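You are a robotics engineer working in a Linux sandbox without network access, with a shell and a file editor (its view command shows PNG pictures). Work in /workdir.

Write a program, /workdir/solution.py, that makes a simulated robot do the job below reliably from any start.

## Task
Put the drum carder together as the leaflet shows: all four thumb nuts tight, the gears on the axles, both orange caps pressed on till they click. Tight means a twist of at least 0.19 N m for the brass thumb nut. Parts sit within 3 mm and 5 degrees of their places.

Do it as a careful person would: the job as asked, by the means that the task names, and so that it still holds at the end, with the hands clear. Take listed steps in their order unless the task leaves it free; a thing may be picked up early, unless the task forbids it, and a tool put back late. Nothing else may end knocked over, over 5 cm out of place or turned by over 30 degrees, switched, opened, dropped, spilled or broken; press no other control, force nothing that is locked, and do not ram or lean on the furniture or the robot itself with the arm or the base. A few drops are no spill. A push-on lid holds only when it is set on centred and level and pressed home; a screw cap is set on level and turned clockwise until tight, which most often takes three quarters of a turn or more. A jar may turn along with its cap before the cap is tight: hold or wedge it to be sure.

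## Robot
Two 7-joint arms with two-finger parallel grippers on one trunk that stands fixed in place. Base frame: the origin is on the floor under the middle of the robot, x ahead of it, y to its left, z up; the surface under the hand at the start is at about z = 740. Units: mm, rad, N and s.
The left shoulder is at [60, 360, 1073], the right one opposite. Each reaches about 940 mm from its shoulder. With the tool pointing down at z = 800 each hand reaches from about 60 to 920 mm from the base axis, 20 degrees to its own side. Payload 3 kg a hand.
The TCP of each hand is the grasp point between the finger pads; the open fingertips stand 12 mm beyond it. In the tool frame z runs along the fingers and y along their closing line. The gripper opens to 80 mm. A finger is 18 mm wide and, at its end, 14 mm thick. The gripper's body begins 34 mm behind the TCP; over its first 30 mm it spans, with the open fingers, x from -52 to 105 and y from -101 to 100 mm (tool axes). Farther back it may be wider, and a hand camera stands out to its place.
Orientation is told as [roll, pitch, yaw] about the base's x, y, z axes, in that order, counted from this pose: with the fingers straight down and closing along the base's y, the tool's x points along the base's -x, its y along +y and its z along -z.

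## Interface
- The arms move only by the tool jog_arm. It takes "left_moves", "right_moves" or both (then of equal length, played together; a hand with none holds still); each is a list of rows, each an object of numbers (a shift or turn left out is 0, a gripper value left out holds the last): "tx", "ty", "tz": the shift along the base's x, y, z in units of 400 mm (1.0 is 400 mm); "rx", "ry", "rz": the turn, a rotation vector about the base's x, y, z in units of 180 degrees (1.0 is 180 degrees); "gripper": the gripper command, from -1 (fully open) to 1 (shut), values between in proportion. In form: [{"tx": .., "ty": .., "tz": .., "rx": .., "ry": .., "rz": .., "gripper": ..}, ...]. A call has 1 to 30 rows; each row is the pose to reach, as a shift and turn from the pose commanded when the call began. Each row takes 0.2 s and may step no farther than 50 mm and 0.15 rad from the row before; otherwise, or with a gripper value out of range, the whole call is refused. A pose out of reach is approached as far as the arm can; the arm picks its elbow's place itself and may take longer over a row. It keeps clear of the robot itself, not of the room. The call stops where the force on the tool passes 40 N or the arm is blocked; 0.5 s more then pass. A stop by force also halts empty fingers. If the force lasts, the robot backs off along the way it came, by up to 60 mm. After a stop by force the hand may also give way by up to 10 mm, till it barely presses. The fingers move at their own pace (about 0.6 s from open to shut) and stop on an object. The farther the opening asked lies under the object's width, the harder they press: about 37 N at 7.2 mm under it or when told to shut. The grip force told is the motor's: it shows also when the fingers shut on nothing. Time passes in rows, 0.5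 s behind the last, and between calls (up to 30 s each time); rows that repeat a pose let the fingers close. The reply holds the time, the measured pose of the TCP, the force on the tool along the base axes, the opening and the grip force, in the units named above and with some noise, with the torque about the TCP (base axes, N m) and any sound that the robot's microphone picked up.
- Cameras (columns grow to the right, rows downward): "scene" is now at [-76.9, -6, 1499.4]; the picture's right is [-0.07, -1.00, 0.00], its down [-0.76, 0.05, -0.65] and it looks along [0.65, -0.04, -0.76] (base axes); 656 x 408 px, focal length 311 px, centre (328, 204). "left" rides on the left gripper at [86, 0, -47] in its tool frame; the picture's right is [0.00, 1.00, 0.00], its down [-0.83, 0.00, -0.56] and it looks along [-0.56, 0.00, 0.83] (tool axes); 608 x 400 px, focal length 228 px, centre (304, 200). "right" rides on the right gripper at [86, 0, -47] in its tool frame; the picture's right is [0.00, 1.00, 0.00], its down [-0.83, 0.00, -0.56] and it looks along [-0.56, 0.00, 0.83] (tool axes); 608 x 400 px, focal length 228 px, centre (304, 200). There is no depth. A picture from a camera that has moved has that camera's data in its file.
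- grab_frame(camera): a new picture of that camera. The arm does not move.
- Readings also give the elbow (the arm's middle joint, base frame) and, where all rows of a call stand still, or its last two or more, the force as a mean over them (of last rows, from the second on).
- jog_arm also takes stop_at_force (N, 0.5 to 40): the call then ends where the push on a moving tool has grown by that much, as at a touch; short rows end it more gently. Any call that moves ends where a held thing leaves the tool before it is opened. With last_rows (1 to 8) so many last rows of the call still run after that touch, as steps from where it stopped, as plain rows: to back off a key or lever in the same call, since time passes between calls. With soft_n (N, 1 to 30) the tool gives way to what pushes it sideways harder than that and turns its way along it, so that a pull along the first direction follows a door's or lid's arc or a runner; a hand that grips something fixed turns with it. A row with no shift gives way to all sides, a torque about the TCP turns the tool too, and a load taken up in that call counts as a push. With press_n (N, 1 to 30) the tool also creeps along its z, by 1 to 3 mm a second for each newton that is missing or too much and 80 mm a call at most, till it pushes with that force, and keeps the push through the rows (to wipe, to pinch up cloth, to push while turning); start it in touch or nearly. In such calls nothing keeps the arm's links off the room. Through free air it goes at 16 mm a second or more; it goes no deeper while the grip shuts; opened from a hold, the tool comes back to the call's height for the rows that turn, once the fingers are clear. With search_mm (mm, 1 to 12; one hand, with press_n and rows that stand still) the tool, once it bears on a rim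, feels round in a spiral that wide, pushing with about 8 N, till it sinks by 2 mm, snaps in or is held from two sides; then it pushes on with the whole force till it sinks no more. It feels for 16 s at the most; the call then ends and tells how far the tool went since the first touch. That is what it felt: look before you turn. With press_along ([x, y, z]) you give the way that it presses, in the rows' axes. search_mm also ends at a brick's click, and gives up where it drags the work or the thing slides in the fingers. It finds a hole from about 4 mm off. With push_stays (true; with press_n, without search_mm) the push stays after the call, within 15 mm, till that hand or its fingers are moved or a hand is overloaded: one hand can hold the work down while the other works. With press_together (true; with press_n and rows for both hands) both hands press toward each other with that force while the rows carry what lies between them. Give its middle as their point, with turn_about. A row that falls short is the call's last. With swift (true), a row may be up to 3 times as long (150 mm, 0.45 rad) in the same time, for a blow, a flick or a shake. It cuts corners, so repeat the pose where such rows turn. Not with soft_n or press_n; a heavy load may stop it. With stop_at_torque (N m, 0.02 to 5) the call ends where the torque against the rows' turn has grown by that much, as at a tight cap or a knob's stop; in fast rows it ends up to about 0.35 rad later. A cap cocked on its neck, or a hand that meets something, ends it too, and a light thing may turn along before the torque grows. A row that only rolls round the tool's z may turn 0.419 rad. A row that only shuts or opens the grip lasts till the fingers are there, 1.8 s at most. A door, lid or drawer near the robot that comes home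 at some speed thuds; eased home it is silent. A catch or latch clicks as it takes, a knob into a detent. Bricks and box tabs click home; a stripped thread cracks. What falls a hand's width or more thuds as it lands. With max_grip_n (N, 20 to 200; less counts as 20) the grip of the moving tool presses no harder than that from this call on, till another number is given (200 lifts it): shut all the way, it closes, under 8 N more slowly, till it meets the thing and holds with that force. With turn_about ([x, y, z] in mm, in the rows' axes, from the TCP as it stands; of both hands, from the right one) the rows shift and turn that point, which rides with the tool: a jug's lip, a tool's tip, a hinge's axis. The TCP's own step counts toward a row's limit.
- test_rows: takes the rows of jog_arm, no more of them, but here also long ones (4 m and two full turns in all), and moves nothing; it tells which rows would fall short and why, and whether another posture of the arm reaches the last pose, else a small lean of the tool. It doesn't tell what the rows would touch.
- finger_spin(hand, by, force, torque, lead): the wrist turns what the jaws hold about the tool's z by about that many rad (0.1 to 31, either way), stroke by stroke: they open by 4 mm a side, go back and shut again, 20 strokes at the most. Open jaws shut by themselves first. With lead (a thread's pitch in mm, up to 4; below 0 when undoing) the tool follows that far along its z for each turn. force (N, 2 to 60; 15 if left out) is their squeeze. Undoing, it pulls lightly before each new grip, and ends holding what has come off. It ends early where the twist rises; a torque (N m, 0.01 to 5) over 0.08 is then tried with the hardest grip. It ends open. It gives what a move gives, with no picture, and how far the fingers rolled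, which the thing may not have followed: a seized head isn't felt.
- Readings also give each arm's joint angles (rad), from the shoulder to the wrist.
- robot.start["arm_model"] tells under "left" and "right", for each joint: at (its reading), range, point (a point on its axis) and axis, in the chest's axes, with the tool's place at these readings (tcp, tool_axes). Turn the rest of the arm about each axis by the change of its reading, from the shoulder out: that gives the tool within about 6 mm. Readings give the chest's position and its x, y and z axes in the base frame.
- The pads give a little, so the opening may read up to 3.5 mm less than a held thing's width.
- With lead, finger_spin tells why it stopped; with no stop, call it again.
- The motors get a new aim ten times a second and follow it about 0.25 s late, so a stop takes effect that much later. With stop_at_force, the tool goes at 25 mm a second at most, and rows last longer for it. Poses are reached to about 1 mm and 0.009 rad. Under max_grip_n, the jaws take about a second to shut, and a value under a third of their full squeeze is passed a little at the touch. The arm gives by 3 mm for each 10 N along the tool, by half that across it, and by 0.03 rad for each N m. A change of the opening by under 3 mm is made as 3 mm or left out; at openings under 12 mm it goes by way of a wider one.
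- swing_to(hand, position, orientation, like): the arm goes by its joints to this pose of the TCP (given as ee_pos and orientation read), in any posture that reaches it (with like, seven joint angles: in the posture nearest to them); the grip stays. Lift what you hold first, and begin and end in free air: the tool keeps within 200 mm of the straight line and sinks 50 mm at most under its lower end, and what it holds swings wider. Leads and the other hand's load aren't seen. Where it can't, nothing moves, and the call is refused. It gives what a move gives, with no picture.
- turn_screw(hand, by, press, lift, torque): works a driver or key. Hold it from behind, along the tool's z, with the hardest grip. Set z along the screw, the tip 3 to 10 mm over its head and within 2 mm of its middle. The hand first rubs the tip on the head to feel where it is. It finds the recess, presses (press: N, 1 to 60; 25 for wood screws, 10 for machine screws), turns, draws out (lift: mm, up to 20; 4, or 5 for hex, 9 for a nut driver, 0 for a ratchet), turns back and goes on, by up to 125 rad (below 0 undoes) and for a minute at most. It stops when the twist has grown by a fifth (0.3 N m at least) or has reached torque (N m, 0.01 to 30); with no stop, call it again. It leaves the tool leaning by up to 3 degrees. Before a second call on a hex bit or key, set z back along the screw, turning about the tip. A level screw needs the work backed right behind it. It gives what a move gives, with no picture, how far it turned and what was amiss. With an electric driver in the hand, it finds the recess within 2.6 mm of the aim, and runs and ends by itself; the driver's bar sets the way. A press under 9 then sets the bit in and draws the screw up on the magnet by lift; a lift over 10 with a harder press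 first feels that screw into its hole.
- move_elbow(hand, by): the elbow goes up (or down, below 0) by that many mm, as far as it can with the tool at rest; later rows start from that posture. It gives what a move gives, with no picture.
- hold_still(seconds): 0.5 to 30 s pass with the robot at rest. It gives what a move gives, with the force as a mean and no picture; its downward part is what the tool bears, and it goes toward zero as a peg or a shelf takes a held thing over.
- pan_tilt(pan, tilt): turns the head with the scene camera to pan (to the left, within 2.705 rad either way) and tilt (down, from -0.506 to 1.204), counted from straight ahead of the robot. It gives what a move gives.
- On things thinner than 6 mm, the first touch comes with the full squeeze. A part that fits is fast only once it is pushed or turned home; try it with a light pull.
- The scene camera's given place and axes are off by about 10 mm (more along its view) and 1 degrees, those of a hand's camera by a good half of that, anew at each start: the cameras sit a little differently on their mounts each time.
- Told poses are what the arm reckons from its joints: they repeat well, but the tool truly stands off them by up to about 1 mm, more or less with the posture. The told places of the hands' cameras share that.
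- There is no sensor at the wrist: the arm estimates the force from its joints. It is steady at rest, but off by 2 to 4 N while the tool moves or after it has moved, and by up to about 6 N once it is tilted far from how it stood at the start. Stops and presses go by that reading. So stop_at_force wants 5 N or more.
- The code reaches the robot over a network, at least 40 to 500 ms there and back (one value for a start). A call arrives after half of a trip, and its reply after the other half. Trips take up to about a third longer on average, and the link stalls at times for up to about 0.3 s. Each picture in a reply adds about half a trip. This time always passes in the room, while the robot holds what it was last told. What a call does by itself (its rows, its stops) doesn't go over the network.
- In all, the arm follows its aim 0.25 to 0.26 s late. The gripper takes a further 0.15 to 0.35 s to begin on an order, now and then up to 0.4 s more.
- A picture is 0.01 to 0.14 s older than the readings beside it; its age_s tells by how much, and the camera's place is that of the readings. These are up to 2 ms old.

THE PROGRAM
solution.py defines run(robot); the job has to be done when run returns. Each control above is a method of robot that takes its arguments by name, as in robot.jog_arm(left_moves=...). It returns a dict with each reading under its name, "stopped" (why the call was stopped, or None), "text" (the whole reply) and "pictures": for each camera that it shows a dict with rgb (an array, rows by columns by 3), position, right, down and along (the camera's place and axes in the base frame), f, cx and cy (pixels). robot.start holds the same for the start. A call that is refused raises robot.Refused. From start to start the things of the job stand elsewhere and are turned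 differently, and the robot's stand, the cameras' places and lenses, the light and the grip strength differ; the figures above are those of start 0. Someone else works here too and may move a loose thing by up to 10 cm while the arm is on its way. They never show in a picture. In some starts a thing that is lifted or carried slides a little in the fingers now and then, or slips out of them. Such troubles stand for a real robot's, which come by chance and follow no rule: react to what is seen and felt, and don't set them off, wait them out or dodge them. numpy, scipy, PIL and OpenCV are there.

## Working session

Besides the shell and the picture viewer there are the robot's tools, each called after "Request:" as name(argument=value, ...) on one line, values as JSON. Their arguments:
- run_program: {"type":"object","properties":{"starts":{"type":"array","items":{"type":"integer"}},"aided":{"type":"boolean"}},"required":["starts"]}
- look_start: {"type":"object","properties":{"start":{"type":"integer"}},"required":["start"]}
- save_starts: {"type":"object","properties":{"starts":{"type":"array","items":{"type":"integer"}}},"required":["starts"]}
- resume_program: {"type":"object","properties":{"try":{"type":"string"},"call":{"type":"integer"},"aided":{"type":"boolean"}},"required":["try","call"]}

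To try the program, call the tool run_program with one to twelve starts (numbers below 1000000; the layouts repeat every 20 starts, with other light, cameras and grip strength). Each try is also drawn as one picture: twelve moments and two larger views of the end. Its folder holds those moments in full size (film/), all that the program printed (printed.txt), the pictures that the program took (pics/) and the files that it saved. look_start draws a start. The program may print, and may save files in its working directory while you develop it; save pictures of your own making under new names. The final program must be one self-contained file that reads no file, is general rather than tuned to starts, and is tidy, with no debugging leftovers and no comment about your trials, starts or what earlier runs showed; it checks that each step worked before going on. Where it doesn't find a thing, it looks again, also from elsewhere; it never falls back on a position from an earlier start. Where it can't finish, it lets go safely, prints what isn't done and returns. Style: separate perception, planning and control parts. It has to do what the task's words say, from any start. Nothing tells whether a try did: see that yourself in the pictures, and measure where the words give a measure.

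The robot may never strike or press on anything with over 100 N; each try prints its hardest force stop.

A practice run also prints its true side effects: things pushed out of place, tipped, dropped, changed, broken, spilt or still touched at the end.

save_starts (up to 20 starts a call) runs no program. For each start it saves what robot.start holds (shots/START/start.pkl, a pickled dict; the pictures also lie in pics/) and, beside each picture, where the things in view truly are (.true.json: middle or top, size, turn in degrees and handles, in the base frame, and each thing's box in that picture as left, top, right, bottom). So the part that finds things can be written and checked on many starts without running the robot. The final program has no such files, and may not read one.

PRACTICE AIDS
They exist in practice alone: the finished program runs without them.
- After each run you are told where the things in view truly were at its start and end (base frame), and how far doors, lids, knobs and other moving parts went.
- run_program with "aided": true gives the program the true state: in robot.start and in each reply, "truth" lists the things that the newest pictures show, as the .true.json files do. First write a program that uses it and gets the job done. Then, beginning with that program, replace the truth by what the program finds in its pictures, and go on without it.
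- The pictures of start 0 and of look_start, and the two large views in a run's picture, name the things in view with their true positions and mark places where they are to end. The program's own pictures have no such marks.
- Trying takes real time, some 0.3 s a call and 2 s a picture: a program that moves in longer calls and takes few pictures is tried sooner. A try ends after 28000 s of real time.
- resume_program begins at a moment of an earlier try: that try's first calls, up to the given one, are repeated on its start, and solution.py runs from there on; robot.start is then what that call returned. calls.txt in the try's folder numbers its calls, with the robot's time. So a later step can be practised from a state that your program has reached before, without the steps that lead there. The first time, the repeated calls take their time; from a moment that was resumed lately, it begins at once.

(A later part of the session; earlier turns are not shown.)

Request:
run_program(starts=[400,402,403,404,405,406,407,410,416,417])

```text
start 400: the program ran to its end; ended at 2205 s after 1130 calls; force stops 0; side effects: none; picture: runs/035_start400/film.png
truly, at the start (base frame, mm): carder side wall middle [727.0, 132.0, 781.0], turned -18.0 degrees; green bearing rail middle [698.0, 46.0, 761.0], turned -18.0 degrees; carder side wall middle [712.0, 88.0, 781.0], turned -18.0 degrees; green bearing rail middle [686.0, 8.0, 761.0], turned -18.0 degrees; carder feed chute middle [541.0, 177.0, 769.0], turned -108.0 degrees; large carding drum middle [589.0, -349.0, 797.0], turned -108.0 degrees; small carding drum middle [405.0, -320.0, 777.0], turned -108.0 degrees; packer brush bar middle [500.0, 52.0, 759.0], turned -108.0 degrees; red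 drum guard middle [516.0, 104.0, 759.0], turned -108.0 degrees; large white gear middle [440.0, -131.0, 799.0], turned -108.0 degrees; black crank gear middle [395.0, -222.0, 787.0], turned -108.0 degrees; brass thumb nut middle [396.0, 17.0, 748.0], turned -128.0 degrees; brass thumb nut middle [422.0, 87.0, 748.0], turned -174.0 degrees; brass thumb nut middle [419.0, 170.0, 747.0], turned 180.0 degrees; brass thumb nut middle [494.0, -218.0, 754.0], turned -161.0 degrees; orange axle cap middle [599.0, 118.0, 755.0], turned -108.0 degrees
truly, at the end (base frame, mm): carder side wall middle [602.0, -124.0, 799.0], turned -106.0 degrees; green bearing rail middle [602.0, -124.0, 836.0], turned -106.0 degrees; carder side wall middle [668.0, -143.0, 799.0], turned -106.0 degrees; green bearing rail middle [667.0, -143.0, 836.0], turned 74.0 degrees; carder feed chute middle [660.0, -45.0, 790.0], turned -106.0 degrees; large carding drum middle [608.0, -144.0, 824.0], turned -107.0 degrees; small carding drum middle [627.0, -78.0, 824.0], turned -106.0 degrees; packer brush bar middle [614.0, -203.0, 848.0], turned -106.0 degrees; red drum guard middle [653.0, -71.0, 848.0], turned -107.0 degrees; large white gear middle [591.0, -68.0, 823.0], turned -106.0 degrees; black crank gear middle [558.0, -130.0, 811.0], turned -107.0 degrees; brass thumb nut middle [581.0, -198.0, 860.0], turned 133.0 degrees; brass thumb nut middle [646.0, -217.0, 861.0], turned -154.0 degrees; brass thumb nut middle [688.0, -71.0, 860.0], turned -27.0 degrees; brass thumb nut middle [623.0, -52.0, 860.0], turned 6.0 degrees; orange axle cap middle [566.0, -61.0, 824.0], turned -106.0 degrees
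The drum carder is put together.

start 402: the program ran to its end; ended at 2690 s after 1594 calls; force stops 1, the hardest at 40 N; side effects: none; picture: runs/035_start402/film.png
truly, at the start (base frame, mm): carder side wall middle [677.0, 182.0, 781.0], turned -18.0 degrees; green bearing rail middle [648.0, 96.0, 761.0], turned -18.0 degrees; carder side wall middle [662.0, 138.0, 781.0], turned -18.0 degrees; green bearing rail middle [636.0, 58.0, 761.0], turned -18.0 degrees; carder feed chute middle [368.0, 192.0, 762.0], turned 59.0 degrees; large carding drum middle [539.0, -299.0, 797.0], turned -108.0 degrees; small carding drum middle [355.0, -270.0, 777.0], turned -108.0 degrees; packer brush bar middle [450.0, 102.0, 759.0], turned -108.0 degrees; red drum guard middle [466.0, 154.0, 759.0], turned -108.0 degrees; large white gear middle [390.0, -81.0, 799.0], turned -108.0 degrees; black crank gear middle [345.0, -172.0, 787.0], turned -108.0 degrees; brass thumb nut middle [354.0, 82.0, 748.0], turned 178.0 degrees; brass thumb nut middle [384.0, 11.0, 754.0], turned -108.0 degrees; brass thumb nut middle [469.0, 234.0, 754.0], turned -139.0 degrees; brass thumb nut middle [443.0, 1.0, 754.0], turned -120.0 degrees; orange axle cap middle [549.0, 168.0, 755.0], turned -108.0 degrees
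truly, at the end (base frame, mm): carder side wall middle [593.0, -110.0, 799.0], turned -108.0 degrees; green bearing rail middle [593.0, -110.0, 836.0], turned -108.0 degrees; carder side wall middle [658.0, -132.0, 799.0], turned -108.0 degrees; green bearing rail middle [658.0, -132.0, 836.0], turned -108.0 degrees; carder feed chute middle [654.0, -33.0, 790.0], turned -108.0 degrees; large carding drum middle [598.0, -131.0, 824.0], turned -109.0 degrees; small carding drum middle [619.0, -66.0, 824.0], turned -108.0 degrees; packer brush bar middle [603.0, -190.0, 848.0], turned -108.0 degrees; red drum guard middle [646.0, -59.0, 848.0], turned -109.0 degrees; large white gear middle [584.0, -54.0, 823.0], turned -108.0 degrees; black crank gear middle [549.0, -114.0, 811.0], turned -109.0 degrees; brass thumb nut middle [633.0, -204.0, 860.0], turned -47.0 degrees; brass thumb nut middle [569.0, -183.0, 860.0], turned 8.0 degrees; brass thumb nut middle [681.0, -60.0, 860.0], turned 21.0 degrees; brass thumb nut middle [617.0, -39.0, 860.0], turned 37.0 degrees; orange axle cap middle [559.0, -46.0, 824.0], turned -108.0 degrees
Stopped: the axle cap is not where it was.
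Not on the carder: axle cap.

start 403: the program ran to its end; ended at 1773 s after 996 calls; force stops 0; side effects: none; picture: runs/035_start403/film.png
truly, at the start (base frame, mm): carder side wall middle [727.0, 332.0, 781.0], turned -18.0 degrees; green bearing rail middle [698.0, 245.0, 761.0], turned -18.0 degrees; carder side wall middle [712.0, 288.0, 781.0], turned -18.0 degrees; green bearing rail middle [686.0, 207.0, 761.0], turned -18.0 degrees; carder feed chute middle [541.0, 377.0, 769.0], turned -108.0 degrees; large carding drum middle [589.0, -149.0, 797.0], turned -108.0 degrees; small carding drum middle [405.0, -120.0, 777.0], turned -108.0 degrees; packer brush bar middle [500.0, 252.0, 759.0], turned -108.0 degrees; red drum guard middle [517.0, 304.0, 759.0], turned -108.0 degrees; large white gear middle [440.0, 69.0, 799.0], turned -108.0 degrees; black crank gear middle [395.0, -22.0, 787.0], turned -108.0 degrees; brass thumb nut middle [470.0, -19.0, 754.0], turned 81.0 degrees; brass thumb nut middle [441.0, 310.0, 754.0], turned -179.0 degrees; brass thumb nut middle [445.0, 192.0, 754.0], turned -70.0 degrees; brass thumb nut middle [487.0, 143.0, 754.0], turned -108.0 degrees; orange axle cap middle [599.0, 318.0, 755.0], turned -108.0 degrees
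truly, at the end (base frame, mm): carder side wall middle [614.0, 68.0, 799.0], turned -108.0 degrees; green bearing rail middle [678.0, 46.0, 836.0], turned -108.0 degrees; carder side wall middle [679.0, 46.0, 799.0], turned -108.0 degrees; green bearing rail middle [613.0, 67.0, 836.0], turned -108.0 degrees; large carding drum middle [619.0, 47.0, 824.0], turned -108.0 degrees; small carding drum middle [640.0, 113.0, 824.0], turned -109.0 degrees; packer brush bar middle [624.0, -12.0, 848.0], turned -108.0 degrees; red drum guard middle [666.0, 119.0, 848.0], turned -108.0 degrees; large white gear middle [605.0, 125.0, 823.0], turned -109.0 degrees; black crank gear middle [569.0, 62.0, 811.0], turned -108.0 degrees; brass thumb nut middle [637.0, 140.0, 860.0], turned 109.0 degrees; brass thumb nut middle [655.0, -26.0, 860.0], turned 162.0 degrees; brass thumb nut middle [702.0, 119.0, 860.0], turned 171.0 degrees; brass thumb nut middle [590.0, -5.0, 860.0], turned 68.0 degrees; orange axle cap middle [580.0, 134.0, 824.0], turned -109.0 degrees; orange axle cap middle [559.0, 67.0, 824.0], turned -108.0 degrees
The drum carder is put together.

start 404: the program ran to its end; ended at 2194 s after 1129 calls; force stops 1, the hardest at 40 N; side effects: none; picture: runs/035_start404/film.png
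truly, at the start (base frame, mm): carder side wall middle [677.0, 282.0, 781.0], turned -18.0 degrees; green bearing rail middle [648.0, 196.0, 761.0], turned -18.0 degrees; carder side wall middle [662.0, 238.0, 781.0], turned -18.0 degrees; green bearing rail middle [636.0, 158.0, 761.0], turned -18.0 degrees; carder feed chute middle [382.0, 332.0, 765.0], turned 106.0 degrees; large carding drum middle [539.0, -199.0, 797.0], turned -108.0 degrees; small carding drum middle [355.0, -170.0, 777.0], turned -108.0 degrees; packer brush bar middle [450.0, 202.0, 759.0], turned -108.0 degrees; red drum guard middle [466.0, 254.0, 759.0], turned -108.0 degrees; large white gear middle [390.0, 19.0, 799.0], turned -108.0 degrees; black crank gear middle [345.0, -72.0, 787.0], turned -108.0 degrees; brass thumb nut middle [433.0, -26.0, 754.0], turned -86.0 degrees; brass thumb nut middle [369.0, 218.0, 751.0], turned 39.0 degrees; brass thumb nut middle [507.0, 319.0, 754.0], turned -126.0 degrees; brass thumb nut middle [353.0, 172.0, 752.0], turned -47.0 degrees; orange axle cap middle [549.0, 268.0, 755.0], turned -108.0 degrees
truly, at the end (base frame, mm): carder side wall middle [559.0, 16.0, 799.0], turned -109.0 degrees; green bearing rail middle [559.0, 16.0, 836.0], turned -109.0 degrees; carder side wall middle [624.0, -6.0, 799.0], turned -109.0 degrees; green bearing rail middle [624.0, -5.0, 836.0], turned -109.0 degrees; carder feed chute middle [621.0, 93.0, 790.0], turned -109.0 degrees; large carding drum middle [564.0, -5.0, 824.0], turned -108.0 degrees; small carding drum middle [586.0, 61.0, 824.0], turned -108.0 degrees; packer brush bar middle [569.0, -63.0, 848.0], turned -109.0 degrees; red drum guard middle [612.0, 67.0, 848.0], turned -109.0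 degrees; large white gear middle [551.0, 73.0, 823.0], turned -108.0 degrees; black crank gear middle [515.0, 10.0, 811.0], turned -108.0 degrees; brass thumb nut middle [648.0, 66.0, 862.0], turned 154.0 degrees; brass thumb nut middle [599.0, -78.0, 862.0], turned 67.0 degrees; brass thumb nut middle [583.0, 88.0, 860.0], turned 177.0 degrees; brass thumb nut middle [535.0, -56.0, 860.0], turned -67.0 degrees; orange axle cap middle [525.0, 81.0, 824.0], turned -108.0 degrees
The drum carder is put together.

start 405: the program ran to its end; ended at 1854 s after 1058 calls; force stops 1, the hardest at 40 N; side effects: none; picture: runs/035_start405/film.png
truly, at the start (base frame, mm): carder side wall middle [677.0, 182.0, 781.0], turned -18.0 degrees; green bearing rail middle [648.0, 95.0, 761.0], turned -18.0 degrees; carder side wall middle [662.0, 138.0, 781.0], turned -18.0 degrees; green bearing rail middle [636.0, 57.0, 761.0], turned -18.0 degrees; carder feed chute middle [377.0, 176.0, 767.0], turned -89.0 degrees; large carding drum middle [539.0, -299.0, 797.0], turned -108.0 degrees; small carding drum middle [355.0, -270.0, 777.0], turned -108.0 degrees; packer brush bar middle [450.0, 102.0, 759.0], turned -108.0 degrees; red drum guard middle [467.0, 154.0, 759.0], turned -108.0 degrees; large white gear middle [390.0, -81.0, 799.0], turned -108.0 degrees; black crank gear middle [345.0, -172.0, 787.0], turned -108.0 degrees; brass thumb nut middle [458.0, -18.0, 754.0], turned 109.0 degrees; brass thumb nut middle [439.0, -175.0, 754.0], turned 176.0 degrees; brass thumb nut middle [355.0, 17.0, 754.0], turned 173.0 degrees; brass thumb nut middle [506.0, 222.0, 754.0], turned 69.0 degrees; orange axle cap middle [549.0, 168.0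, 755.0], turned -108.0 degrees
truly, at the end (base frame, mm): carder side wall middle [562.0, -82.0, 799.0], turned -108.0 degrees; green bearing rail middle [626.0, -102.0, 836.0], turned -107.0 degrees; carder side wall middle [626.0, -102.0, 799.0], turned -107.0 degrees; green bearing rail middle [562.0, -81.0, 836.0], turned -107.0 degrees; carder feed chute middle [622.0, -3.0, 790.0], turned -108.0 degrees; large carding drum middle [566.0, -102.0, 824.0], turned -108.0 degrees; small carding drum middle [587.0, -36.0, 824.0], turned -108.0 degrees; packer brush bar middle [573.0, -161.0, 848.0], turned -108.0 degrees; red drum guard middle [614.0, -29.0, 848.0], turned -108.0 degrees; large white gear middle [553.0, -26.0, 823.0], turned -108.0 degrees; black crank gear middle [517.0, -88.0, 811.0], turned -108.0 degrees; brass thumb nut middle [584.0, -9.0, 860.0], turned 139.0 degrees; brass thumb nut middle [603.0, -174.0, 860.0], turned 56.0 degrees; brass thumb nut middle [649.0, -29.0, 860.0], turned 43.0 degrees; brass thumb nut middle [539.0, -154.0, 860.0], turned 12.0 degrees; orange axle cap middle [506.0, -82.0, 824.0], turned -108.0 degrees
The drum carder is put together.

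start 406: the program ran to its end; ended at 1959 s after 1090 calls; force stops 0; side effects: none; picture: runs/035_start406/film.png
truly, at the start (base frame, mm): carder side wall middle [777.0, 232.0, 781.0], turned -18.0 degrees; green bearing rail middle [748.0, 146.0, 761.0], turned -18.0 degrees; carder side wall middle [762.0, 188.0, 781.0], turned -18.0 degrees; green bearing rail middle [736.0, 108.0, 761.0], turned -18.0 degrees; carder feed chute middle [591.0, 277.0, 769.0], turned -108.0 degrees; large carding drum middle [639.0, -249.0, 797.0], turned -108.0 degrees; small carding drum middle [455.0, -220.0, 777.0], turned -108.0 degrees; packer brush bar middle [550.0, 152.0, 759.0], turned -108.0 degrees; red drum guard middle [566.0, 204.0, 759.0], turned -108.0 degrees; large white gear middle [490.0, -31.0, 799.0], turned -108.0 degrees; black crank gear middle [445.0, -122.0, 787.0], turned -108.0 degrees; brass thumb nut middle [463.0, 259.0, 747.0], turned -94.0 degrees; brass thumb nut middle [531.0, -100.0, 754.0], turned -106.0 degrees; brass thumb nut middle [471.0, 199.0, 747.0], turned -161.0 degrees; brass thumb nut middle [553.0, -29.0, 754.0], turned -58.0 degrees; orange axle cap middle [649.0, 218.0, 755.0], turned -108.0 degrees
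truly, at the end (base frame, mm): carder side wall middle [726.0, -55.0, 799.0], turned -108.0 degrees; green bearing rail middle [726.0, -55.0, 836.0], turned -108.0 degrees; carder side wall middle [661.0, -34.0, 799.0], turned -108.0 degrees; green bearing rail middle [661.0, -33.0, 836.0], turned 71.0 degrees; carder feed chute middle [723.0, 43.0, 790.0], turned -108.0 degrees; large carding drum middle [666.0, -54.0, 824.0], turned -108.0 degrees; small carding drum middle [688.0, 11.0, 824.0], turned -108.0 degrees; packer brush bar middle [670.0, -114.0, 848.0], turned -108.0 degrees; red drum guard middle [714.0, 18.0, 848.0], turned -109.0 degrees; large white gear middle [653.0, 22.0, 823.0], turned -108.0 degrees; black crank gear middle [618.0, -37.0, 811.0], turned -108.0 degrees; brass thumb nut middle [750.0, 17.0, 860.0], turned 67.0 degrees; brass thumb nut middle [637.0, -106.0, 860.0], turned -56.0 degrees; brass thumb nut middle [685.0, 38.0, 861.0], turned 112.0 degrees; brass thumb nut middle [702.0, -127.0, 860.0], turned 153.0 degrees; orange axle cap middle [627.0, 30.0, 824.0], turned -108.0 degrees
The drum carder is put together.

start 407: the program ran to its end; ended at 2038 s after 1132 calls; force stops 0; side effects: none; picture: runs/035_start407/film.png
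truly, at the start (base frame, mm): carder side wall middle [727.0, 182.0, 781.0], turned -18.0 degrees; green bearing rail middle [698.0, 96.0, 761.0], turned -18.0 degrees; carder side wall middle [712.0, 138.0, 781.0], turned -18.0 degrees; green bearing rail middle [686.0, 58.0, 761.0], turned -18.0 degrees; carder feed chute middle [541.0, 227.0, 769.0], turned -108.0 degrees; large carding drum middle [589.0, -299.0, 797.0], turned -108.0 degrees; small carding drum middle [405.0, -270.0, 777.0], turned -108.0 degrees; packer brush bar middle [500.0, 102.0, 759.0], turned -108.0 degrees; red drum guard middle [516.0, 154.0, 759.0], turned -108.0 degrees; large white gear middle [440.0, -81.0, 799.0], turned -108.0 degrees; black crank gear middle [395.0, -172.0, 787.0], turned -108.0 degrees; brass thumb nut middle [405.0, 86.0, 748.0], turned 96.0 degrees; brass thumb nut middle [495.0, -198.0, 754.0], turned -157.0 degrees; brass thumb nut middle [408.0, 193.0, 747.0], turned -141.0 degrees; brass thumb nut middle [461.0, 18.0, 754.0], turned -72.0 degrees; orange axle cap middle [599.0, 168.0, 755.0], turned -108.0 degrees
truly, at the end (base frame, mm): carder side wall middle [626.0, -93.0, 799.0], turned -108.0 degrees; green bearing rail middle [626.0, -94.0, 836.0], turned -108.0 degrees; carder side wall middle [691.0, -115.0, 799.0], turned -108.0 degrees; green bearing rail middle [691.0, -115.0, 836.0], turned 72.0 degrees; carder feed chute middle [686.0, -15.0, 790.0], turned -107.0 degrees; large carding drum middle [630.0, -114.0, 824.0], turned -108.0 degrees; small carding drum middle [652.0, -49.0, 824.0], turned -108.0 degrees; packer brush bar middle [636.0, -173.0, 848.0], turned -108.0 degrees; red drum guard middle [679.0, -42.0, 848.0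], turned -108.0 degrees; large white gear middle [618.0, -38.0, 823.0], turned -108.0 degrees; black crank gear middle [581.0, -99.0, 811.0], turned -108.0 degrees; brass thumb nut middle [667.0, -187.0, 860.0], turned -117.0 degrees; brass thumb nut middle [714.0, -42.0, 860.0], turned 42.0 degrees; brass thumb nut middle [602.0, -166.0, 860.0], turned 56.0 degrees; brass thumb nut middle [649.0, -21.0, 860.0], turned 116.0 degrees; orange axle cap middle [569.0, -94.0, 824.0], turned -108.0 degrees
The drum carder is put together.

start 410: the program ran to its end; ended at 2275 s after 1074 calls; force stops 0; side effects: none; picture: runs/035_start410/film.png
truly, at the start (base frame, mm): carder side wall middle [677.0, 232.0, 781.0], turned -18.0 degrees; green bearing rail middle [648.0, 145.0, 761.0], turned -18.0 degrees; carder side wall middle [662.0, 188.0, 781.0], turned -18.0 degrees; green bearing rail middle [636.0, 107.0, 761.0], turned -18.0 degrees; carder feed chute middle [373.0, 223.0, 766.0], turned -96.0 degrees; large carding drum middle [539.0, -249.0, 797.0], turned -108.0 degrees; small carding drum middle [355.0, -220.0, 777.0], turned -108.0 degrees; packer brush bar middle [450.0, 152.0, 759.0], turned -108.0 degrees; red drum guard middle [467.0, 204.0, 759.0], turned -108.0 degrees; large white gear middle [390.0, -31.0, 799.0], turned -108.0 degrees; black crank gear middle [345.0, -122.0, 787.0], turned -108.0 degrees; brass thumb nut middle [418.0, -112.0, 754.0], turned -13.0 degrees; brass thumb nut middle [350.0, 147.0, 747.0], turned -99.0 degrees; brass thumb nut middle [344.0, 67.0, 754.0], turned -167.0 degrees; brass thumb nut middle [369.0, 57.0, 754.0], turned 1.0 degrees; orange axle cap middle [549.0, 218.0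, 755.0], turned -108.0 degrees
truly, at the end (base frame, mm): carder side wall middle [560.0, -31.0, 799.0], turned -111.0 degrees; green bearing rail middle [560.0, -31.0, 836.0], turned -111.0 degrees; carder side wall middle [624.0, -55.0, 799.0], turned -110.0 degrees; green bearing rail middle [624.0, -55.0, 836.0], turned -110.0 degrees; carder feed chute middle [625.0, 44.0, 790.0], turned -110.0 degrees; large carding drum middle [564.0, -52.0, 824.0], turned -110.0 degrees; small carding drum middle [588.0, 14.0, 824.0], turned -111.0 degrees; packer brush bar middle [567.0, -111.0, 848.0], turned -110.0 degrees; red drum guard middle [615.0, 18.0, 848.0], turned -110.0 degrees; large white gear middle [554.0, 27.0, 823.0], turned -111.0 degrees; black crank gear middle [516.0, -35.0, 811.0], turned -110.0 degrees; brass thumb nut middle [650.0, 17.0, 860.0], turned -61.0 degrees; brass thumb nut middle [533.0, -102.0, 860.0], turned -108.0 degrees; brass thumb nut middle [597.0, -126.0, 860.0], turned -32.0 degrees; brass thumb nut middle [587.0, 41.0, 860.0], turned 170.0 degrees; orange axle cap middle [504.0, -30.0, 824.0], turned -110.0 degrees
The drum carder is put together.

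start 416: the program ran to its end; ended at 2194 s after 1216 calls; force stops 0; side effects: none; picture: runs/035_start416/film.png
truly, at the start (base frame, mm): carder side wall middle [677.0, 182.0, 781.0], turned -18.0 degrees; green bearing rail middle [648.0, 96.0, 761.0], turned -18.0 degrees; carder side wall middle [662.0, 138.0, 781.0], turned -18.0 degrees; green bearing rail middle [636.0, 58.0, 761.0], turned -18.0 degrees; carder feed chute middle [445.0, 229.0, 769.0], turned 169.0 degrees; large carding drum middle [539.0, -299.0, 797.0], turned -108.0 degrees; small carding drum middle [355.0, -270.0, 777.0], turned -108.0 degrees; packer brush bar middle [450.0, 102.0, 759.0], turned -108.0 degrees; red drum guard middle [466.0, 154.0, 759.0], turned -108.0 degrees; large white gear middle [390.0, -81.0, 799.0], turned -108.0 degrees; black crank gear middle [345.0, -172.0, 787.0], turned -108.0 degrees; brass thumb nut middle [372.0, -1.0, 754.0], turned -164.0 degrees; brass thumb nut middle [351.0, 66.0, 750.0], turned 99.0 degrees; brass thumb nut middle [415.0, -174.0, 754.0], turned -51.0 degrees; orange axle cap middle [549.0, 168.0, 755.0], turned -108.0 degrees; orange axle cap middle [533.0, 121.0, 755.0], turned -108.0 degrees
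truly, at the end (base frame, mm): carder side wall middle [558.0, -82.0, 799.0], turned -105.0 degrees; green bearing rail middle [558.0, -82.0, 836.0], turned -105.0 degrees; carder side wall middle [624.0, -99.0, 799.0], turned -105.0 degrees; green bearing rail middle [624.0, -99.0, 836.0], turned 75.0 degrees; carder feed chute middle [614.0, 0.0, 790.0], turned -105.0 degrees; large carding drum middle [564.0, -102.0, 824.0], turned -105.0 degrees; small carding drum middle [582.0, -35.0, 824.0], turned -105.0 degrees; packer brush bar middle [573.0, -160.0, 848.0], turned -105.0 degrees; red drum guard middle [607.0, -27.0, 848.0], turned -105.0 degrees; large white gear middle [547.0, -26.0, 823.0], turned -105.0 degrees; black crank gear middle [515.0, -88.0, 811.0], turned -105.0 degrees; brass thumb nut middle [643.0, -25.0, 860.0], turned 163.0 degrees; brass thumb nut middle [577.0, -8.0, 860.0], turned -91.0 degrees; brass thumb nut middle [604.0, -172.0, 860.0], turned -123.0 degrees; brass thumb nut middle [538.0, -155.0, 860.0], turned 177.0 degrees; orange axle cap middle [503.0, -86.0, 824.0], turned -105.0 degrees
The drum carder is put together.

start 417: the program ran to its end; ended at 2153 s after 1085 calls; force stops 0; side effects: none; picture: runs/035_start417/film.png
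truly, at the start (base frame, mm): carder side wall middle [777.0, 182.0, 781.0], turned -18.0 degrees; green bearing rail middle [748.0, 96.0, 761.0], turned -18.0 degrees; carder side wall middle [762.0, 138.0, 781.0], turned -18.0 degrees; green bearing rail middle [736.0, 58.0, 761.0], turned -18.0 degrees; carder feed chute middle [473.0, 241.0, 762.0], turned 102.0 degrees; large carding drum middle [639.0, -299.0, 797.0], turned -108.0 degrees; small carding drum middle [455.0, -270.0, 777.0], turned -108.0 degrees; packer brush bar middle [550.0, 102.0, 759.0], turned -108.0 degrees; red drum guard middle [566.0, 154.0, 759.0], turned -108.0 degrees; large white gear middle [490.0, -81.0, 799.0], turned -108.0 degrees; black crank gear middle [445.0, -172.0, 787.0], turned -108.0 degrees; brass thumb nut middle [480.0, 37.0, 754.0], turned -157.0 degrees; brass thumb nut middle [446.0, 53.0, 750.0], turned 60.0 degrees; brass thumb nut middle [500.0, -186.0, 754.0], turned 66.0 degrees; brass thumb nut middle [538.0, -12.0, 754.0], turned 29.0 degrees; orange axle cap middle [649.0, 168.0, 755.0], turned -108.0 degrees
truly, at the end (base frame, mm): carder side wall middle [641.0, -97.0, 799.0], turned -122.0 degrees; green bearing rail middle [641.0, -97.0, 836.0], turned -122.0 degrees; carder side wall middle [699.0, -132.0, 799.0], turned -122.0 degrees; green bearing rail middle [698.0, -133.0, 836.0], turned 58.0 degrees; carder feed chute middle [719.0, -35.0, 790.0], turned -122.0 degrees; large carding drum middle [641.0, -118.0, 824.0], turned -122.0 degrees; small carding drum middle [677.0, -58.0, 824.0], turned -122.0 degrees; packer brush bar middle [632.0, -176.0, 848.0], turned -122.0 degrees; red drum guard middle [704.0, -59.0, 848.0], turned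 -122.0 degrees; large white gear middle [646.0, -39.0, 823.0], turned -122.0 degrees; black crank gear middle [596.0, -92.0, 811.0], turned -122.0 degrees; brass thumb nut middle [601.0, -161.0, 860.0], turned 55.0 degrees; brass thumb nut middle [659.0, -197.0, 860.0], turned -137.0 degrees; brass thumb nut middle [681.0, -32.0, 860.0], turned -110.0 degrees; brass thumb nut middle [739.0, -68.0, 860.0], turned 59.0 degrees; orange axle cap middle [586.0, -84.0, 824.0], turned -122.0 degrees
The drum carder is put together.
```

```bash
cd /workdir; cat /tmp/drops.txt | grep -c . ; grep -E "NONE|LOOP" /tmp/drops.txt | head -30; pgrep -fa drop_test; ls runs | tail -12; cat dev/lg.sh
```

```text
165
L2 side wall #3 down[0. 0. 1.] at [  5. -74.] room 2: NONE(1s)
L2 feed chute #0 down[-0.  -1.  -0.1] at [-114.  -77.] room 6: NONE(5s)
L2 feed chute #3 down[-0.   1.  -0.1] at [-51. -71.] room 18: NONE(2s)
L2 feed chute #5 down[0. 0. 1.] at [-197. -438.] room 30: NONE(1s)
L2 bearing rail #1 down[-0. -1. -0.] at [-12.  71.] room 9: NONE(2s)
L2 bearing rail #3 down[0. 0. 1.] at [-113.   57.] room 2: NONE(1s)
L2 drum guard #0 down[-1. -0. -0.] at [-152.  -87.] room 3: [l 20>20 [-1. -0. -0.] 3s] [l 0>0 [-1. -0. -0.] 2s] [l 0>0 [-1. -0. -0.] 1s] [l 0>0 [-1. -0. -0.] 2s] [l 0>0 [-1. -0. -0.] 1s] LOOP
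L2 drum guard #1 down[-0. -0. -1.] at [-111. -105.] room 12: NONE(1s)
L2 drum guard #2 down[-0.  1. -0.] at [-126. -112.] room 23: NONE(1s)
L2 drum guard #4 down[ 0.7 -0.7 -0. ] at [-131. -128.] room 7: NONE(1s)
L2 drum guard #5 down[0. 0. 1.] at [-44. -99.] room 9: NONE(1s)
L2 drum guard #7 down[ 1. -0. -0.] at [-42. -88.] room 1: NONE(1s)
L2 brush bar #0 down[-0. -0. -1.] at [ -40. -107.] room 10: NONE(4s)
L2 brush bar #1 down[-0. -1. -0.] at [ -12. -114.] room 22: [r 20>20 [-0. -1. -0.] 3s] [l 10>10 [-0. -1. -0.] 3s] [l 10>10 [-0. -1. -0.] 2s] [l 10>10 [-0. -1. -0.] 3s] [l 10>10 [-0. -1. -0.] 2s] LOOP
L2 brush bar #2 down[ 1. -0. -0.] at [ -14. -146.] room 9: NONE(1s)
L2 brush bar #5 down[0. 0. 1.] at [ -86. -143.] room 10: NONE(1s)
L2 crank gear #0 down[-0.4  0.7 -0.6] at [  17. -164.] room 10: NONE(22s)
L2 crank gear #1 down[ 0.5 -0.7  0.5] at [ 209. -118.] room 13: NONE(14s)
L2 crank gear #4 down[ 0.9 -0.3 -0.1] at [134. -75.] room 5: NONE(14s)
L2 crank gear #6 down[-0.2  0.7  0.7] at [ 168. -128.] room 30: NONE(1s)
L2 crank gear #7 down[0.2 0.7 0.7] at [ 117. -157.] room 11: NONE(1s)
L2 crank gear #8 down[-0.5 -0.7  0.5] at [  73. -111.] room 30: NONE(10s)
L2 crank gear #10 down[-0.9 -0.  -0.4] at [  32. -139.] room 30: NONE(11s)
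L2 crank gear #11 down[-0.   0.8 -0.7] at [  71. -114.] room 30: NONE(11s)
L2 crank gear #12 down[-0.  1. -0.] at [  64. -157.] room 5: NONE(7s)
L2 crank gear #13 down[ 0.2 -0.8  0.6] at [ 121. -100.] room 24: NONE(6s)
L2 crank gear #14 down[ 0.9 -0.  -0.4] at [ 57. -87.] room 15: NONE(14s)
L2 crank gear #15 down[-0.2 -0.8  0.6] at [  98. -115.] room 30: NONE(5s)
L2 axle cap #0 down[-0.3 -0.   1. ] at [-88. -94.] room 30: NONE(12s)
L7 side wall #0 down[-0. -0. -1.] at [ 3. 88.] room 28: NONE(9s)
034_start318
034_start319
035_start400
035_start402
035_start403
035_start404
035_start405
035_start406
035_start407
035_start410
035_start416
035_start417
#!/bin/sh
# compact log view: lg.sh run from to [extra grep -v pattern]
sed -n "${2:-1},${3:-9999}p" runs/$1/log.txt | grep -v -E "carder True|stopped in row . \((left|right) hand\): it sank${4:+|$4}" | sed -e 's/np.float64//g' -e 's/  */ /g' -e 's/\[ /[/g' -e 's/ \]/]/g' | cut -c1-${W:-150}
```

```bash
cd /workdir; wc -l dev/src/*.py; cat dev/src/i_skills.py
```

```text
   297 dev/src/a_geometry.py
   224 dev/src/b_models.py
   205 dev/src/c_edges.py
    62 dev/src/d_calibration.py
   188 dev/src/e_finding.py
   291 dev/src/e_scene.py
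   112 dev/src/f_reach.py
   451 dev/src/g_planner.py
   160 dev/src/h_control.py
   348 dev/src/i_skills.py
   181 dev/src/j_job.py
  2519 total


# =====================================================================================
# Control: the skills that the job is made of
# =====================================================================================

# Where the left hand looks from at first: x, y, yaw and pitch. The right hand does the mirror image.
SURVEY = [(380, 380, -10, 20), (520, 300, -60, 15), (600, 160, -130, 10), (500, 60, -175, 0),
          (470, -60, -90, 10), (380, 60, -15, 0), (480, 120, 50, 20), (470, 220, -20, 35)]
HIGH = 990.0                    # a height at which the hands are clear of everything on the table
STAND_OFF = 45.0
TOUCH_N, HARDEST_PUSH_N, FULL_SQUEEZE_N = 6.0, 35.0, 200

Stroke = collections.namedtuple("Stroke", "degrees pace squeeze torque")
RUN_DOWN = Stroke(2 * SPIN_SWING, 0.3, 20, 0.2)
PROBE, PULL_TIGHT = Stroke(30, 0.03, FULL_SQUEEZE_N, 0.22), Stroke(30, 0.03, FULL_SQUEEZE_N, 0.35)
THREAD_PITCH = 1.0


class Skills:
    def __init__(self, link, scene):
        self.link, self.scene = link, scene
        self.arms = {side: Arm(link, side) for side in MIRROR}

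    # ---- getting about

    def fly(self, arm, end):
        """Goes to a high pose by the joints, which keeps the elbow up, or in a straight line if that is refused."""
        if arm.aim[2, 3] < HIGH - 20:
            arm.move(arm.reach.drawn_in(raised(arm.aim, HIGH - arm.aim[2, 3])), rest=0)
        try:
            arm.swing(end)
        except Setback:
            arm.move(*[arm.reach.drawn_in(T) for T in arm.reach.sweep(arm.aim, end)])
            if arm.askew:
                arm.swing(arm.aim)

    def travel(self, arm, end, width=None):
        """Goes to a pose in free air. A load is kept as low as the things on the way allow."""
        distance, degrees = gap(arm.aim, end)
        above = arm.reach.drawn_in(raised(end, max(0, HIGH - end[2, 3])))
        if arm.askew or not arm.load and (distance > 250 or degrees > 65):
            self.fly(arm, above)
        around, span = Obstacles(self.scene), max(arm.width, width or 0)
        legs = route(arm.reach, arm.aim, end, around, span, arm.burden, self.arms[other(arm.side)].tool)
        if legs is None:
            raise Setback(f"the {arm.side} hand has no safe way")
        up, across, down = legs
        if gap(arm.aim, up[0])[0] > 1:
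            arm.go(*up)
        if not arm.move(*across, width=width) and not arm.is_at(across[-1]):
            arm.aim = arm.tool
            self.fly(arm, above)
            arm.go(*across[-1:])
        if not arm.is_at(across[-1]):
            raise Setback(f"the {arm.side} hand was stopped on its way")
        if gap(arm.aim, end)[0] > 1:
            tight = around.room_for_hand(paced(arm.aim, down, 15), span, arm.burden) < 6
            arm.go(*down, **(dict(step=5, stop_at_force=12) if tight else dict(step=30)))

    def park(self, arm):
        if not arm.is_at(PARKED[arm.side]) or arm.askew:
            self.fly(arm, PARKED[arm.side])

    def take_over(self, side):
        """The arm of that side, with the other one out of its way."""
        self.park(self.arms[other(side)])
        return self.arms[side]

    def withdraw(self, arm):
        arm.move(backed(arm.aim, 12), step=6, rest=0)
        arm.move(arm.reach.drawn_in(backed(arm.aim, STAND_OFF - 12)), step=20)

    # ---- looking

    def survey(self, side, offset=(0, 0, 0)):
        arm, sign, views = self.take_over(side), MIRROR[side], []
        arm.grip(80)
        for x, y, yaw, pitch in SURVEY:
            self.fly(arm, arm.reach.drawn_in(moved(downward((x, sign * y, HIGH), sign * yaw, pitch), offset)))
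            views.append(arm.look())
        return views

    def look_from(self, arm, poses, width=None):
        views = []
        for T in poses:
            self.travel(arm, T, width)
            views.append(arm.look())
        return views

    def look_about(self, arm, T, width=None, heights=(55, 90, 130)):
        """Pictures from two sides of a pose, the nearer side first."""
        poses = outlooks(arm.reach, T, Obstacles(self.scene), width or arm.width, arm.burden, heights)[:2]
        return self.look_from(arm, sorted(poses, key=lambda P: gap(P, arm.aim)[0]), width)

    def look_over(self, point):
        """Pictures of the table about a point, taken by the nearer hand."""
        arm = self.take_over(min(MIRROR, key=lambda side: np.linalg.norm(self.arms[side].reach.shoulder - point)))
        return self.look_from(arm, viewpoints(arm.reach, point, Obstacles(self.scene)), 80)

    def find_carder(self, views):
        """Measures the carder from the pictures. Returns whether it stands about where it stood."""
        before = self.scene.carder
        if not self.scene.follow_carder(views):
            raise Setback("the carder is not made out")
        distance, degrees = gap(before, self.scene.carder)
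        return distance < 6 and degrees < 3

    # ---- taking a part

    def close_in(self, arm, *poses):
        """Moves in under a light touch. One that comes at the very end is only backed off from."""
        if arm.move(*poses, step=5, stop_at_force=10):
            if not arm.is_at(poses[-1], 4):
                raise Setback("the hand met something")
            arm.move(backed(arm.aim, 1.5))
        elif not arm.is_at(poses[-1], 2.5):
            arm.go(poses[-1], step=5, stop_at_force=10)

    def take(self, arm, pick, hold):
        part = pick.part
        grasp = inverse(part.pose) @ pick.pose @ hold.tool
        views = self.look_about(arm, part.pose @ grasp, pick.opening)
        for last_look in (False, True):
            before = part.pose
            if last_look:
                views += self.look_from(arm, [backed(part.pose @ grasp, STAND_OFF)], pick.opening)
            if views and not (self.scene.follow(part, views) and part.kind.alike(before, part.pose, 6, 8)):
                raise Setback(f"the {part.kind.name} is not where it was")
        tool = part.pose @ grasp
        try:
            self.close_in(arm, backed(tool, STAND_OFF - 12), tool)
            arm.grip(0)
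            self.check_grip(arm, part, hold, inverse(grasp))
        except Setback:
            arm.grip(pick.opening)
            self.withdraw(arm)
            raise

    def check_grip(self, arm, part, hold, planned):
        """Makes the part the arm's load if the opening and the camera agree that it is in the fingers."""
        if not -7 < arm.width - hold.width < 2.5:
            raise Setback(f"the fingers missed the {part.kind.name}")
        in_hand = twisted(planned, twist_between(planned, inverse(arm.tool) @ part.pose) * [1, 0, 1, 0, 1, 0])
        arm.load, part.pose = Load(part, in_hand, hold.width, arm.look()), None

    def lift(self, arm):
        arm.go(raised(arm.aim, 20), step=7, rest=0)
        arm.go(arm.reach.drawn_in(raised(arm.aim, 40)), step=20)

    def check_load(self, arm, views):
        """Follows a part that slides in the fingers. Returns whether it lies about as it lay."""
        load, before = arm.load, arm.load.pose
        slide = slide_in_hand(load.part.kind, load.pose, load.picture, views)
        if slide is not None:
            load.pose, load.picture = slide @ load.pose, views[-1]
        distance, degrees = gap(before, load.pose)
        return distance < 4 and degrees < 5

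    # ---- putting a part on

    def size_up(self, arm, put):
        """Brings the load before its goal and measures both. Returns whether the plan still stands."""
        goal, load = put.goal, arm.load

        def hover():
            return goal.pose(goal.entry + 12) @ inverse(load.pose)

        lowest = apply(goal.pose(goal.entry + 12), load.part.kind.shape.points)[:, 2].min()
        clear = raised(hover(), max(0.0, self.scene.carder[2, 3] + STUD_TOP + 12 - lowest) if goal.seat else 20)
        views = self.look_about(arm, clear, heights=(15, 45, 80))
        for last_look in (False, True):
            if last_look:
                views += self.look_from(arm, [hover()])
            if views:
                steady = self.check_load(arm, views[-1:] if last_look else views)
                for view in views:
                    view.carried = [(load.part.kind.shape, view.tool @ load.pose)]
                if goal.seat:
                    steady &= self.find_carder(views)
                    goal.frame = self.scene.carder
                if not steady:
                    return False
        if goal.way == FRONT:
            goal.frame = goal.frame @ shift(x=self.scene.axle_shift(goal.seat, views))
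        return True

    def still_out(self, arm, goal):
        """How far the load has yet to go."""
        return ((arm.tool @ arm.load.pose)[:3, 3] - goal.pose()[:3, 3]) @ goal.outward

    def line_up(self, arm, goal):
        """Creeps up to where the load meets the carder, making up for the arm's errors on the way."""
        arm.go(goal.pose(goal.entry + 8) @ inverse(arm.load.pose), step=4)
        for before, out in ((8, 5), (5, 2)):
            error = goal.pose(goal.entry + before)[:3, 3] - (arm.tool @ arm.load.pose)[:3, 3]
            arm.move(moved(arm.aim, 0.6 * error - (before - out) * goal.outward), step=2, rest=0)

    def edge_in(self, arm, goal, out):
        """Moves the load in under a light touch till it is so far out. Returns how far out it is then."""
        arm.move(moved(arm.aim, (out - self.still_out(arm, goal)) * goal.outward), step=3, stop_at_force=TOUCH_N)
        return self.still_out(arm, goal)

    def find_way(self, arm, goal, attempt):
        """Frees a load that has caught. At an axle's tip it is wriggled first, as a soft arm lets it sag."""
        kind = arm.load.part.kind
        if goal.way == FRONT and attempt < 2 and self.still_out(arm, goal) > kind.entry - 6:
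            arm.wriggle(-goal.outward, TOUCH_N)
        else:
            arm.feel_in(-goal.outward, 5 if goal.way == FRONT else 10)
        aside = np.cross((arm.tool @ arm.load.pose)[:3, 3] - goal.pose()[:3, 3], goal.outward)
        if goal.seat and np.linalg.norm(aside) > 6:
            raise Setback(f"the {kind.name} has gone beside its seat")

    def slide_in(self, arm, put):
        """Slides the load in, and feels for the way where it catches. Returns whether it is in."""
        goal, start = put.goal, arm.tool
        for attempt in range(4):
            if self.edge_in(arm, goal, put.short or -3) > put.short + 3.5:
                self.find_way(arm, goal, attempt)
            if self.still_out(arm, goal) < put.short + 3.5:
                return True
            if gap(start, arm.tool)[1] > 2.5:
                break
        return False

    def snap_on(self, arm, goal):
        """Starts a cap on its axle and pushes it on in small steps till it clicks."""
        clicks, unloaded = self.link.clicks, arm.force

        def push():
            return abs((arm.force - unloaded) @ goal.outward)

        for attempt in range(3):
            if self.edge_in(arm, goal, -2) < CAP.entry - 4:
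                break
            self.find_way(arm, goal, attempt)
        for _ in range(14):
            if (self.link.clicks > clicks or push() > HARDEST_PUSH_N or self.still_out(arm, goal) < -14
                    or arm.move(moved(arm.aim, -2 * goal.outward))):
                break
        arm.move(moved(arm.aim, 0.25 * push() * goal.outward))
        if self.link.clicks == clicks:
            raise Setback("the cap did not click")

    def let_go(self, arm):
        load, arm.load = arm.load, None
        load.part.pose = arm.tool @ load.pose
        arm.grip(load.width + 2 * LET_GO_GAP)
        self.withdraw(arm)

    @contextlib.contextmanager
    def backstop(self, arm, x):
        """Stands a hand's fingers behind the rear rail for as long as the other one pushes."""
        if x is None:
            yield
            return
        measured = self.scene.carder
        try:
            above = [arm.reach.drawn_in(raised(backstop_pose(measured, x, 25), 65)), raised(backstop_pose(measured, x, 7), 50)]
            if not self.find_carder(self.look_from(arm, above, BACKSTOP_OPENING)):
                raise Setback("the carder was moved")
            arm.go(backstop_pose(self.scene.carder, x, 7), step=5, stop_at_force=10)
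            arm.go(backstop_pose(self.scene.carder, x), step=2)
            yield
        finally:
            arm.move(moved(arm.aim, 7 * measured[:3, 1]), step=4, rest=0)
            arm.move(arm.reach.drawn_in(raised(arm.aim, 70)), step=20)
            self.park(arm)

    def draw_off(self, arm, seat):
        """Draws the load off its studs or its axle."""
        kind = arm.load.part.kind
        goal = Goal(self.scene.carder, shift(*seat), kind.entry, kind.way)
        arm.move(moved(arm.aim, (kind.entry + 12 - self.still_out(arm, goal)) * goal.outward), step=5)

    def put_on(self, arm, put, half_on):
        """Puts the load on its goal and lets go. One that sticks is left for a new hold if it is well on, else drawn off."""
        goal, kind = put.goal, arm.load.part.kind
        with self.backstop(self.arms[other(arm.side)], put.backstop):
            try:
                if not half_on:
                    self.line_up(arm, goal)
                if kind is CAP and goal.seat:
                    self.snap_on(arm, goal)
                elif not self.slide_in(arm, put) and (half_on or self.still_out(arm, goal) > goal.entry - 15):
                    raise Setback(f"the {kind.name} does not go on")
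            except Setback:
                if arm.load and goal.seat:
                    self.draw_off(arm, goal.seat)
                elif arm.load:
                    self.lift(arm)
                raise
            self.let_go(arm)

    def inspect(self, arm, part, goal):
        """Looks where a part has come to rest after it was let go."""
        released, part.last_seen = part.pose, part.pose[:3, 3]
        views = [arm.look()] + self.look_about(arm, arm.aim, heights=(15, 45, 80))
        if goal.seat is None:
            part.pose = goal.pose()
            self.scene.follow(part, views)
            return
        self.find_carder(views)
        released = self.scene.carder @ inverse(goal.frame) @ released
        goal.frame = self.scene.carder
        found, rating = self.scene.trace(part, [goal.pose(), released], views)
        if rating < CERTAIN:
            outs = np.arange(6 - 2.5 * part.kind.thread, goal.entry, 6)
            found, rating = self.scene.trace(part, [found] + [goal.pose(out) for out in outs], views)
        part.pose = found if rating > SURE else None

    # ---- tightening a nut

    def tighten(self, arm, part, seat, tool):
        """Screws a nut down its stud. tool is where the hand stands when the nut is down."""
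        local = inverse(self.scene.carder) @ tool
        views = self.look_about(arm, tool, SPIN_OPENING) + self.look_from(arm, [raised(tool, STAND_OFF)], SPIN_OPENING)
        if not self.find_carder(views):
            raise Setback("the carder was moved")
        if not (self.scene.follow(part, views) and self.scene.half_on(part)):
            raise Setback("the nut is not on its stud")
        tool, out = self.scene.carder @ local, self.scene.half_on(part)[1]
        try:
            self.close_in(arm, raised(tool, STAND_OFF - 10), raised(tool, max(0.0, out - 1)))
            self.turn_till_tight(arm, tool, max(0.0, out - 1))
        finally:
            arm.move(arm.aim, width=SPIN_OPENING, max_grip_n=FULL_SQUEEZE_N)
            self.withdraw(arm)

    def turn_till_tight(self, arm, tool, height):
        """Runs a nut down with quick, light strokes. It is tight when it stops a slow, firm one before and after a hard pull."""
        def is_stopped(stroke):
            nonlocal height
            lower = max(0.0, height - THREAD_PITCH * stroke.degrees / 360)
            arm.regrip(raised(tool, height) @ turn(EZ, -stroke.degrees / 2), SPIN_OPENING - 5, stroke.squeeze)
            if not 21 < arm.width < 27.5:
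                raise Setback("the fingers missed the nut")
            stopped = arm.twist(raised(tool, lower) @ turn(EZ, stroke.degrees / 2), stroke.pace, stroke.torque)
            height = height if stopped else lower
            return stopped

        for count in range(32):
            if (is_stopped(RUN_DOWN) or height == 0 and count % 3 == 0) and is_stopped(PROBE):
                is_stopped(PULL_TIGHT)
                if is_stopped(PROBE):
                    return
        raise Setback("the nut does not come tight")
```

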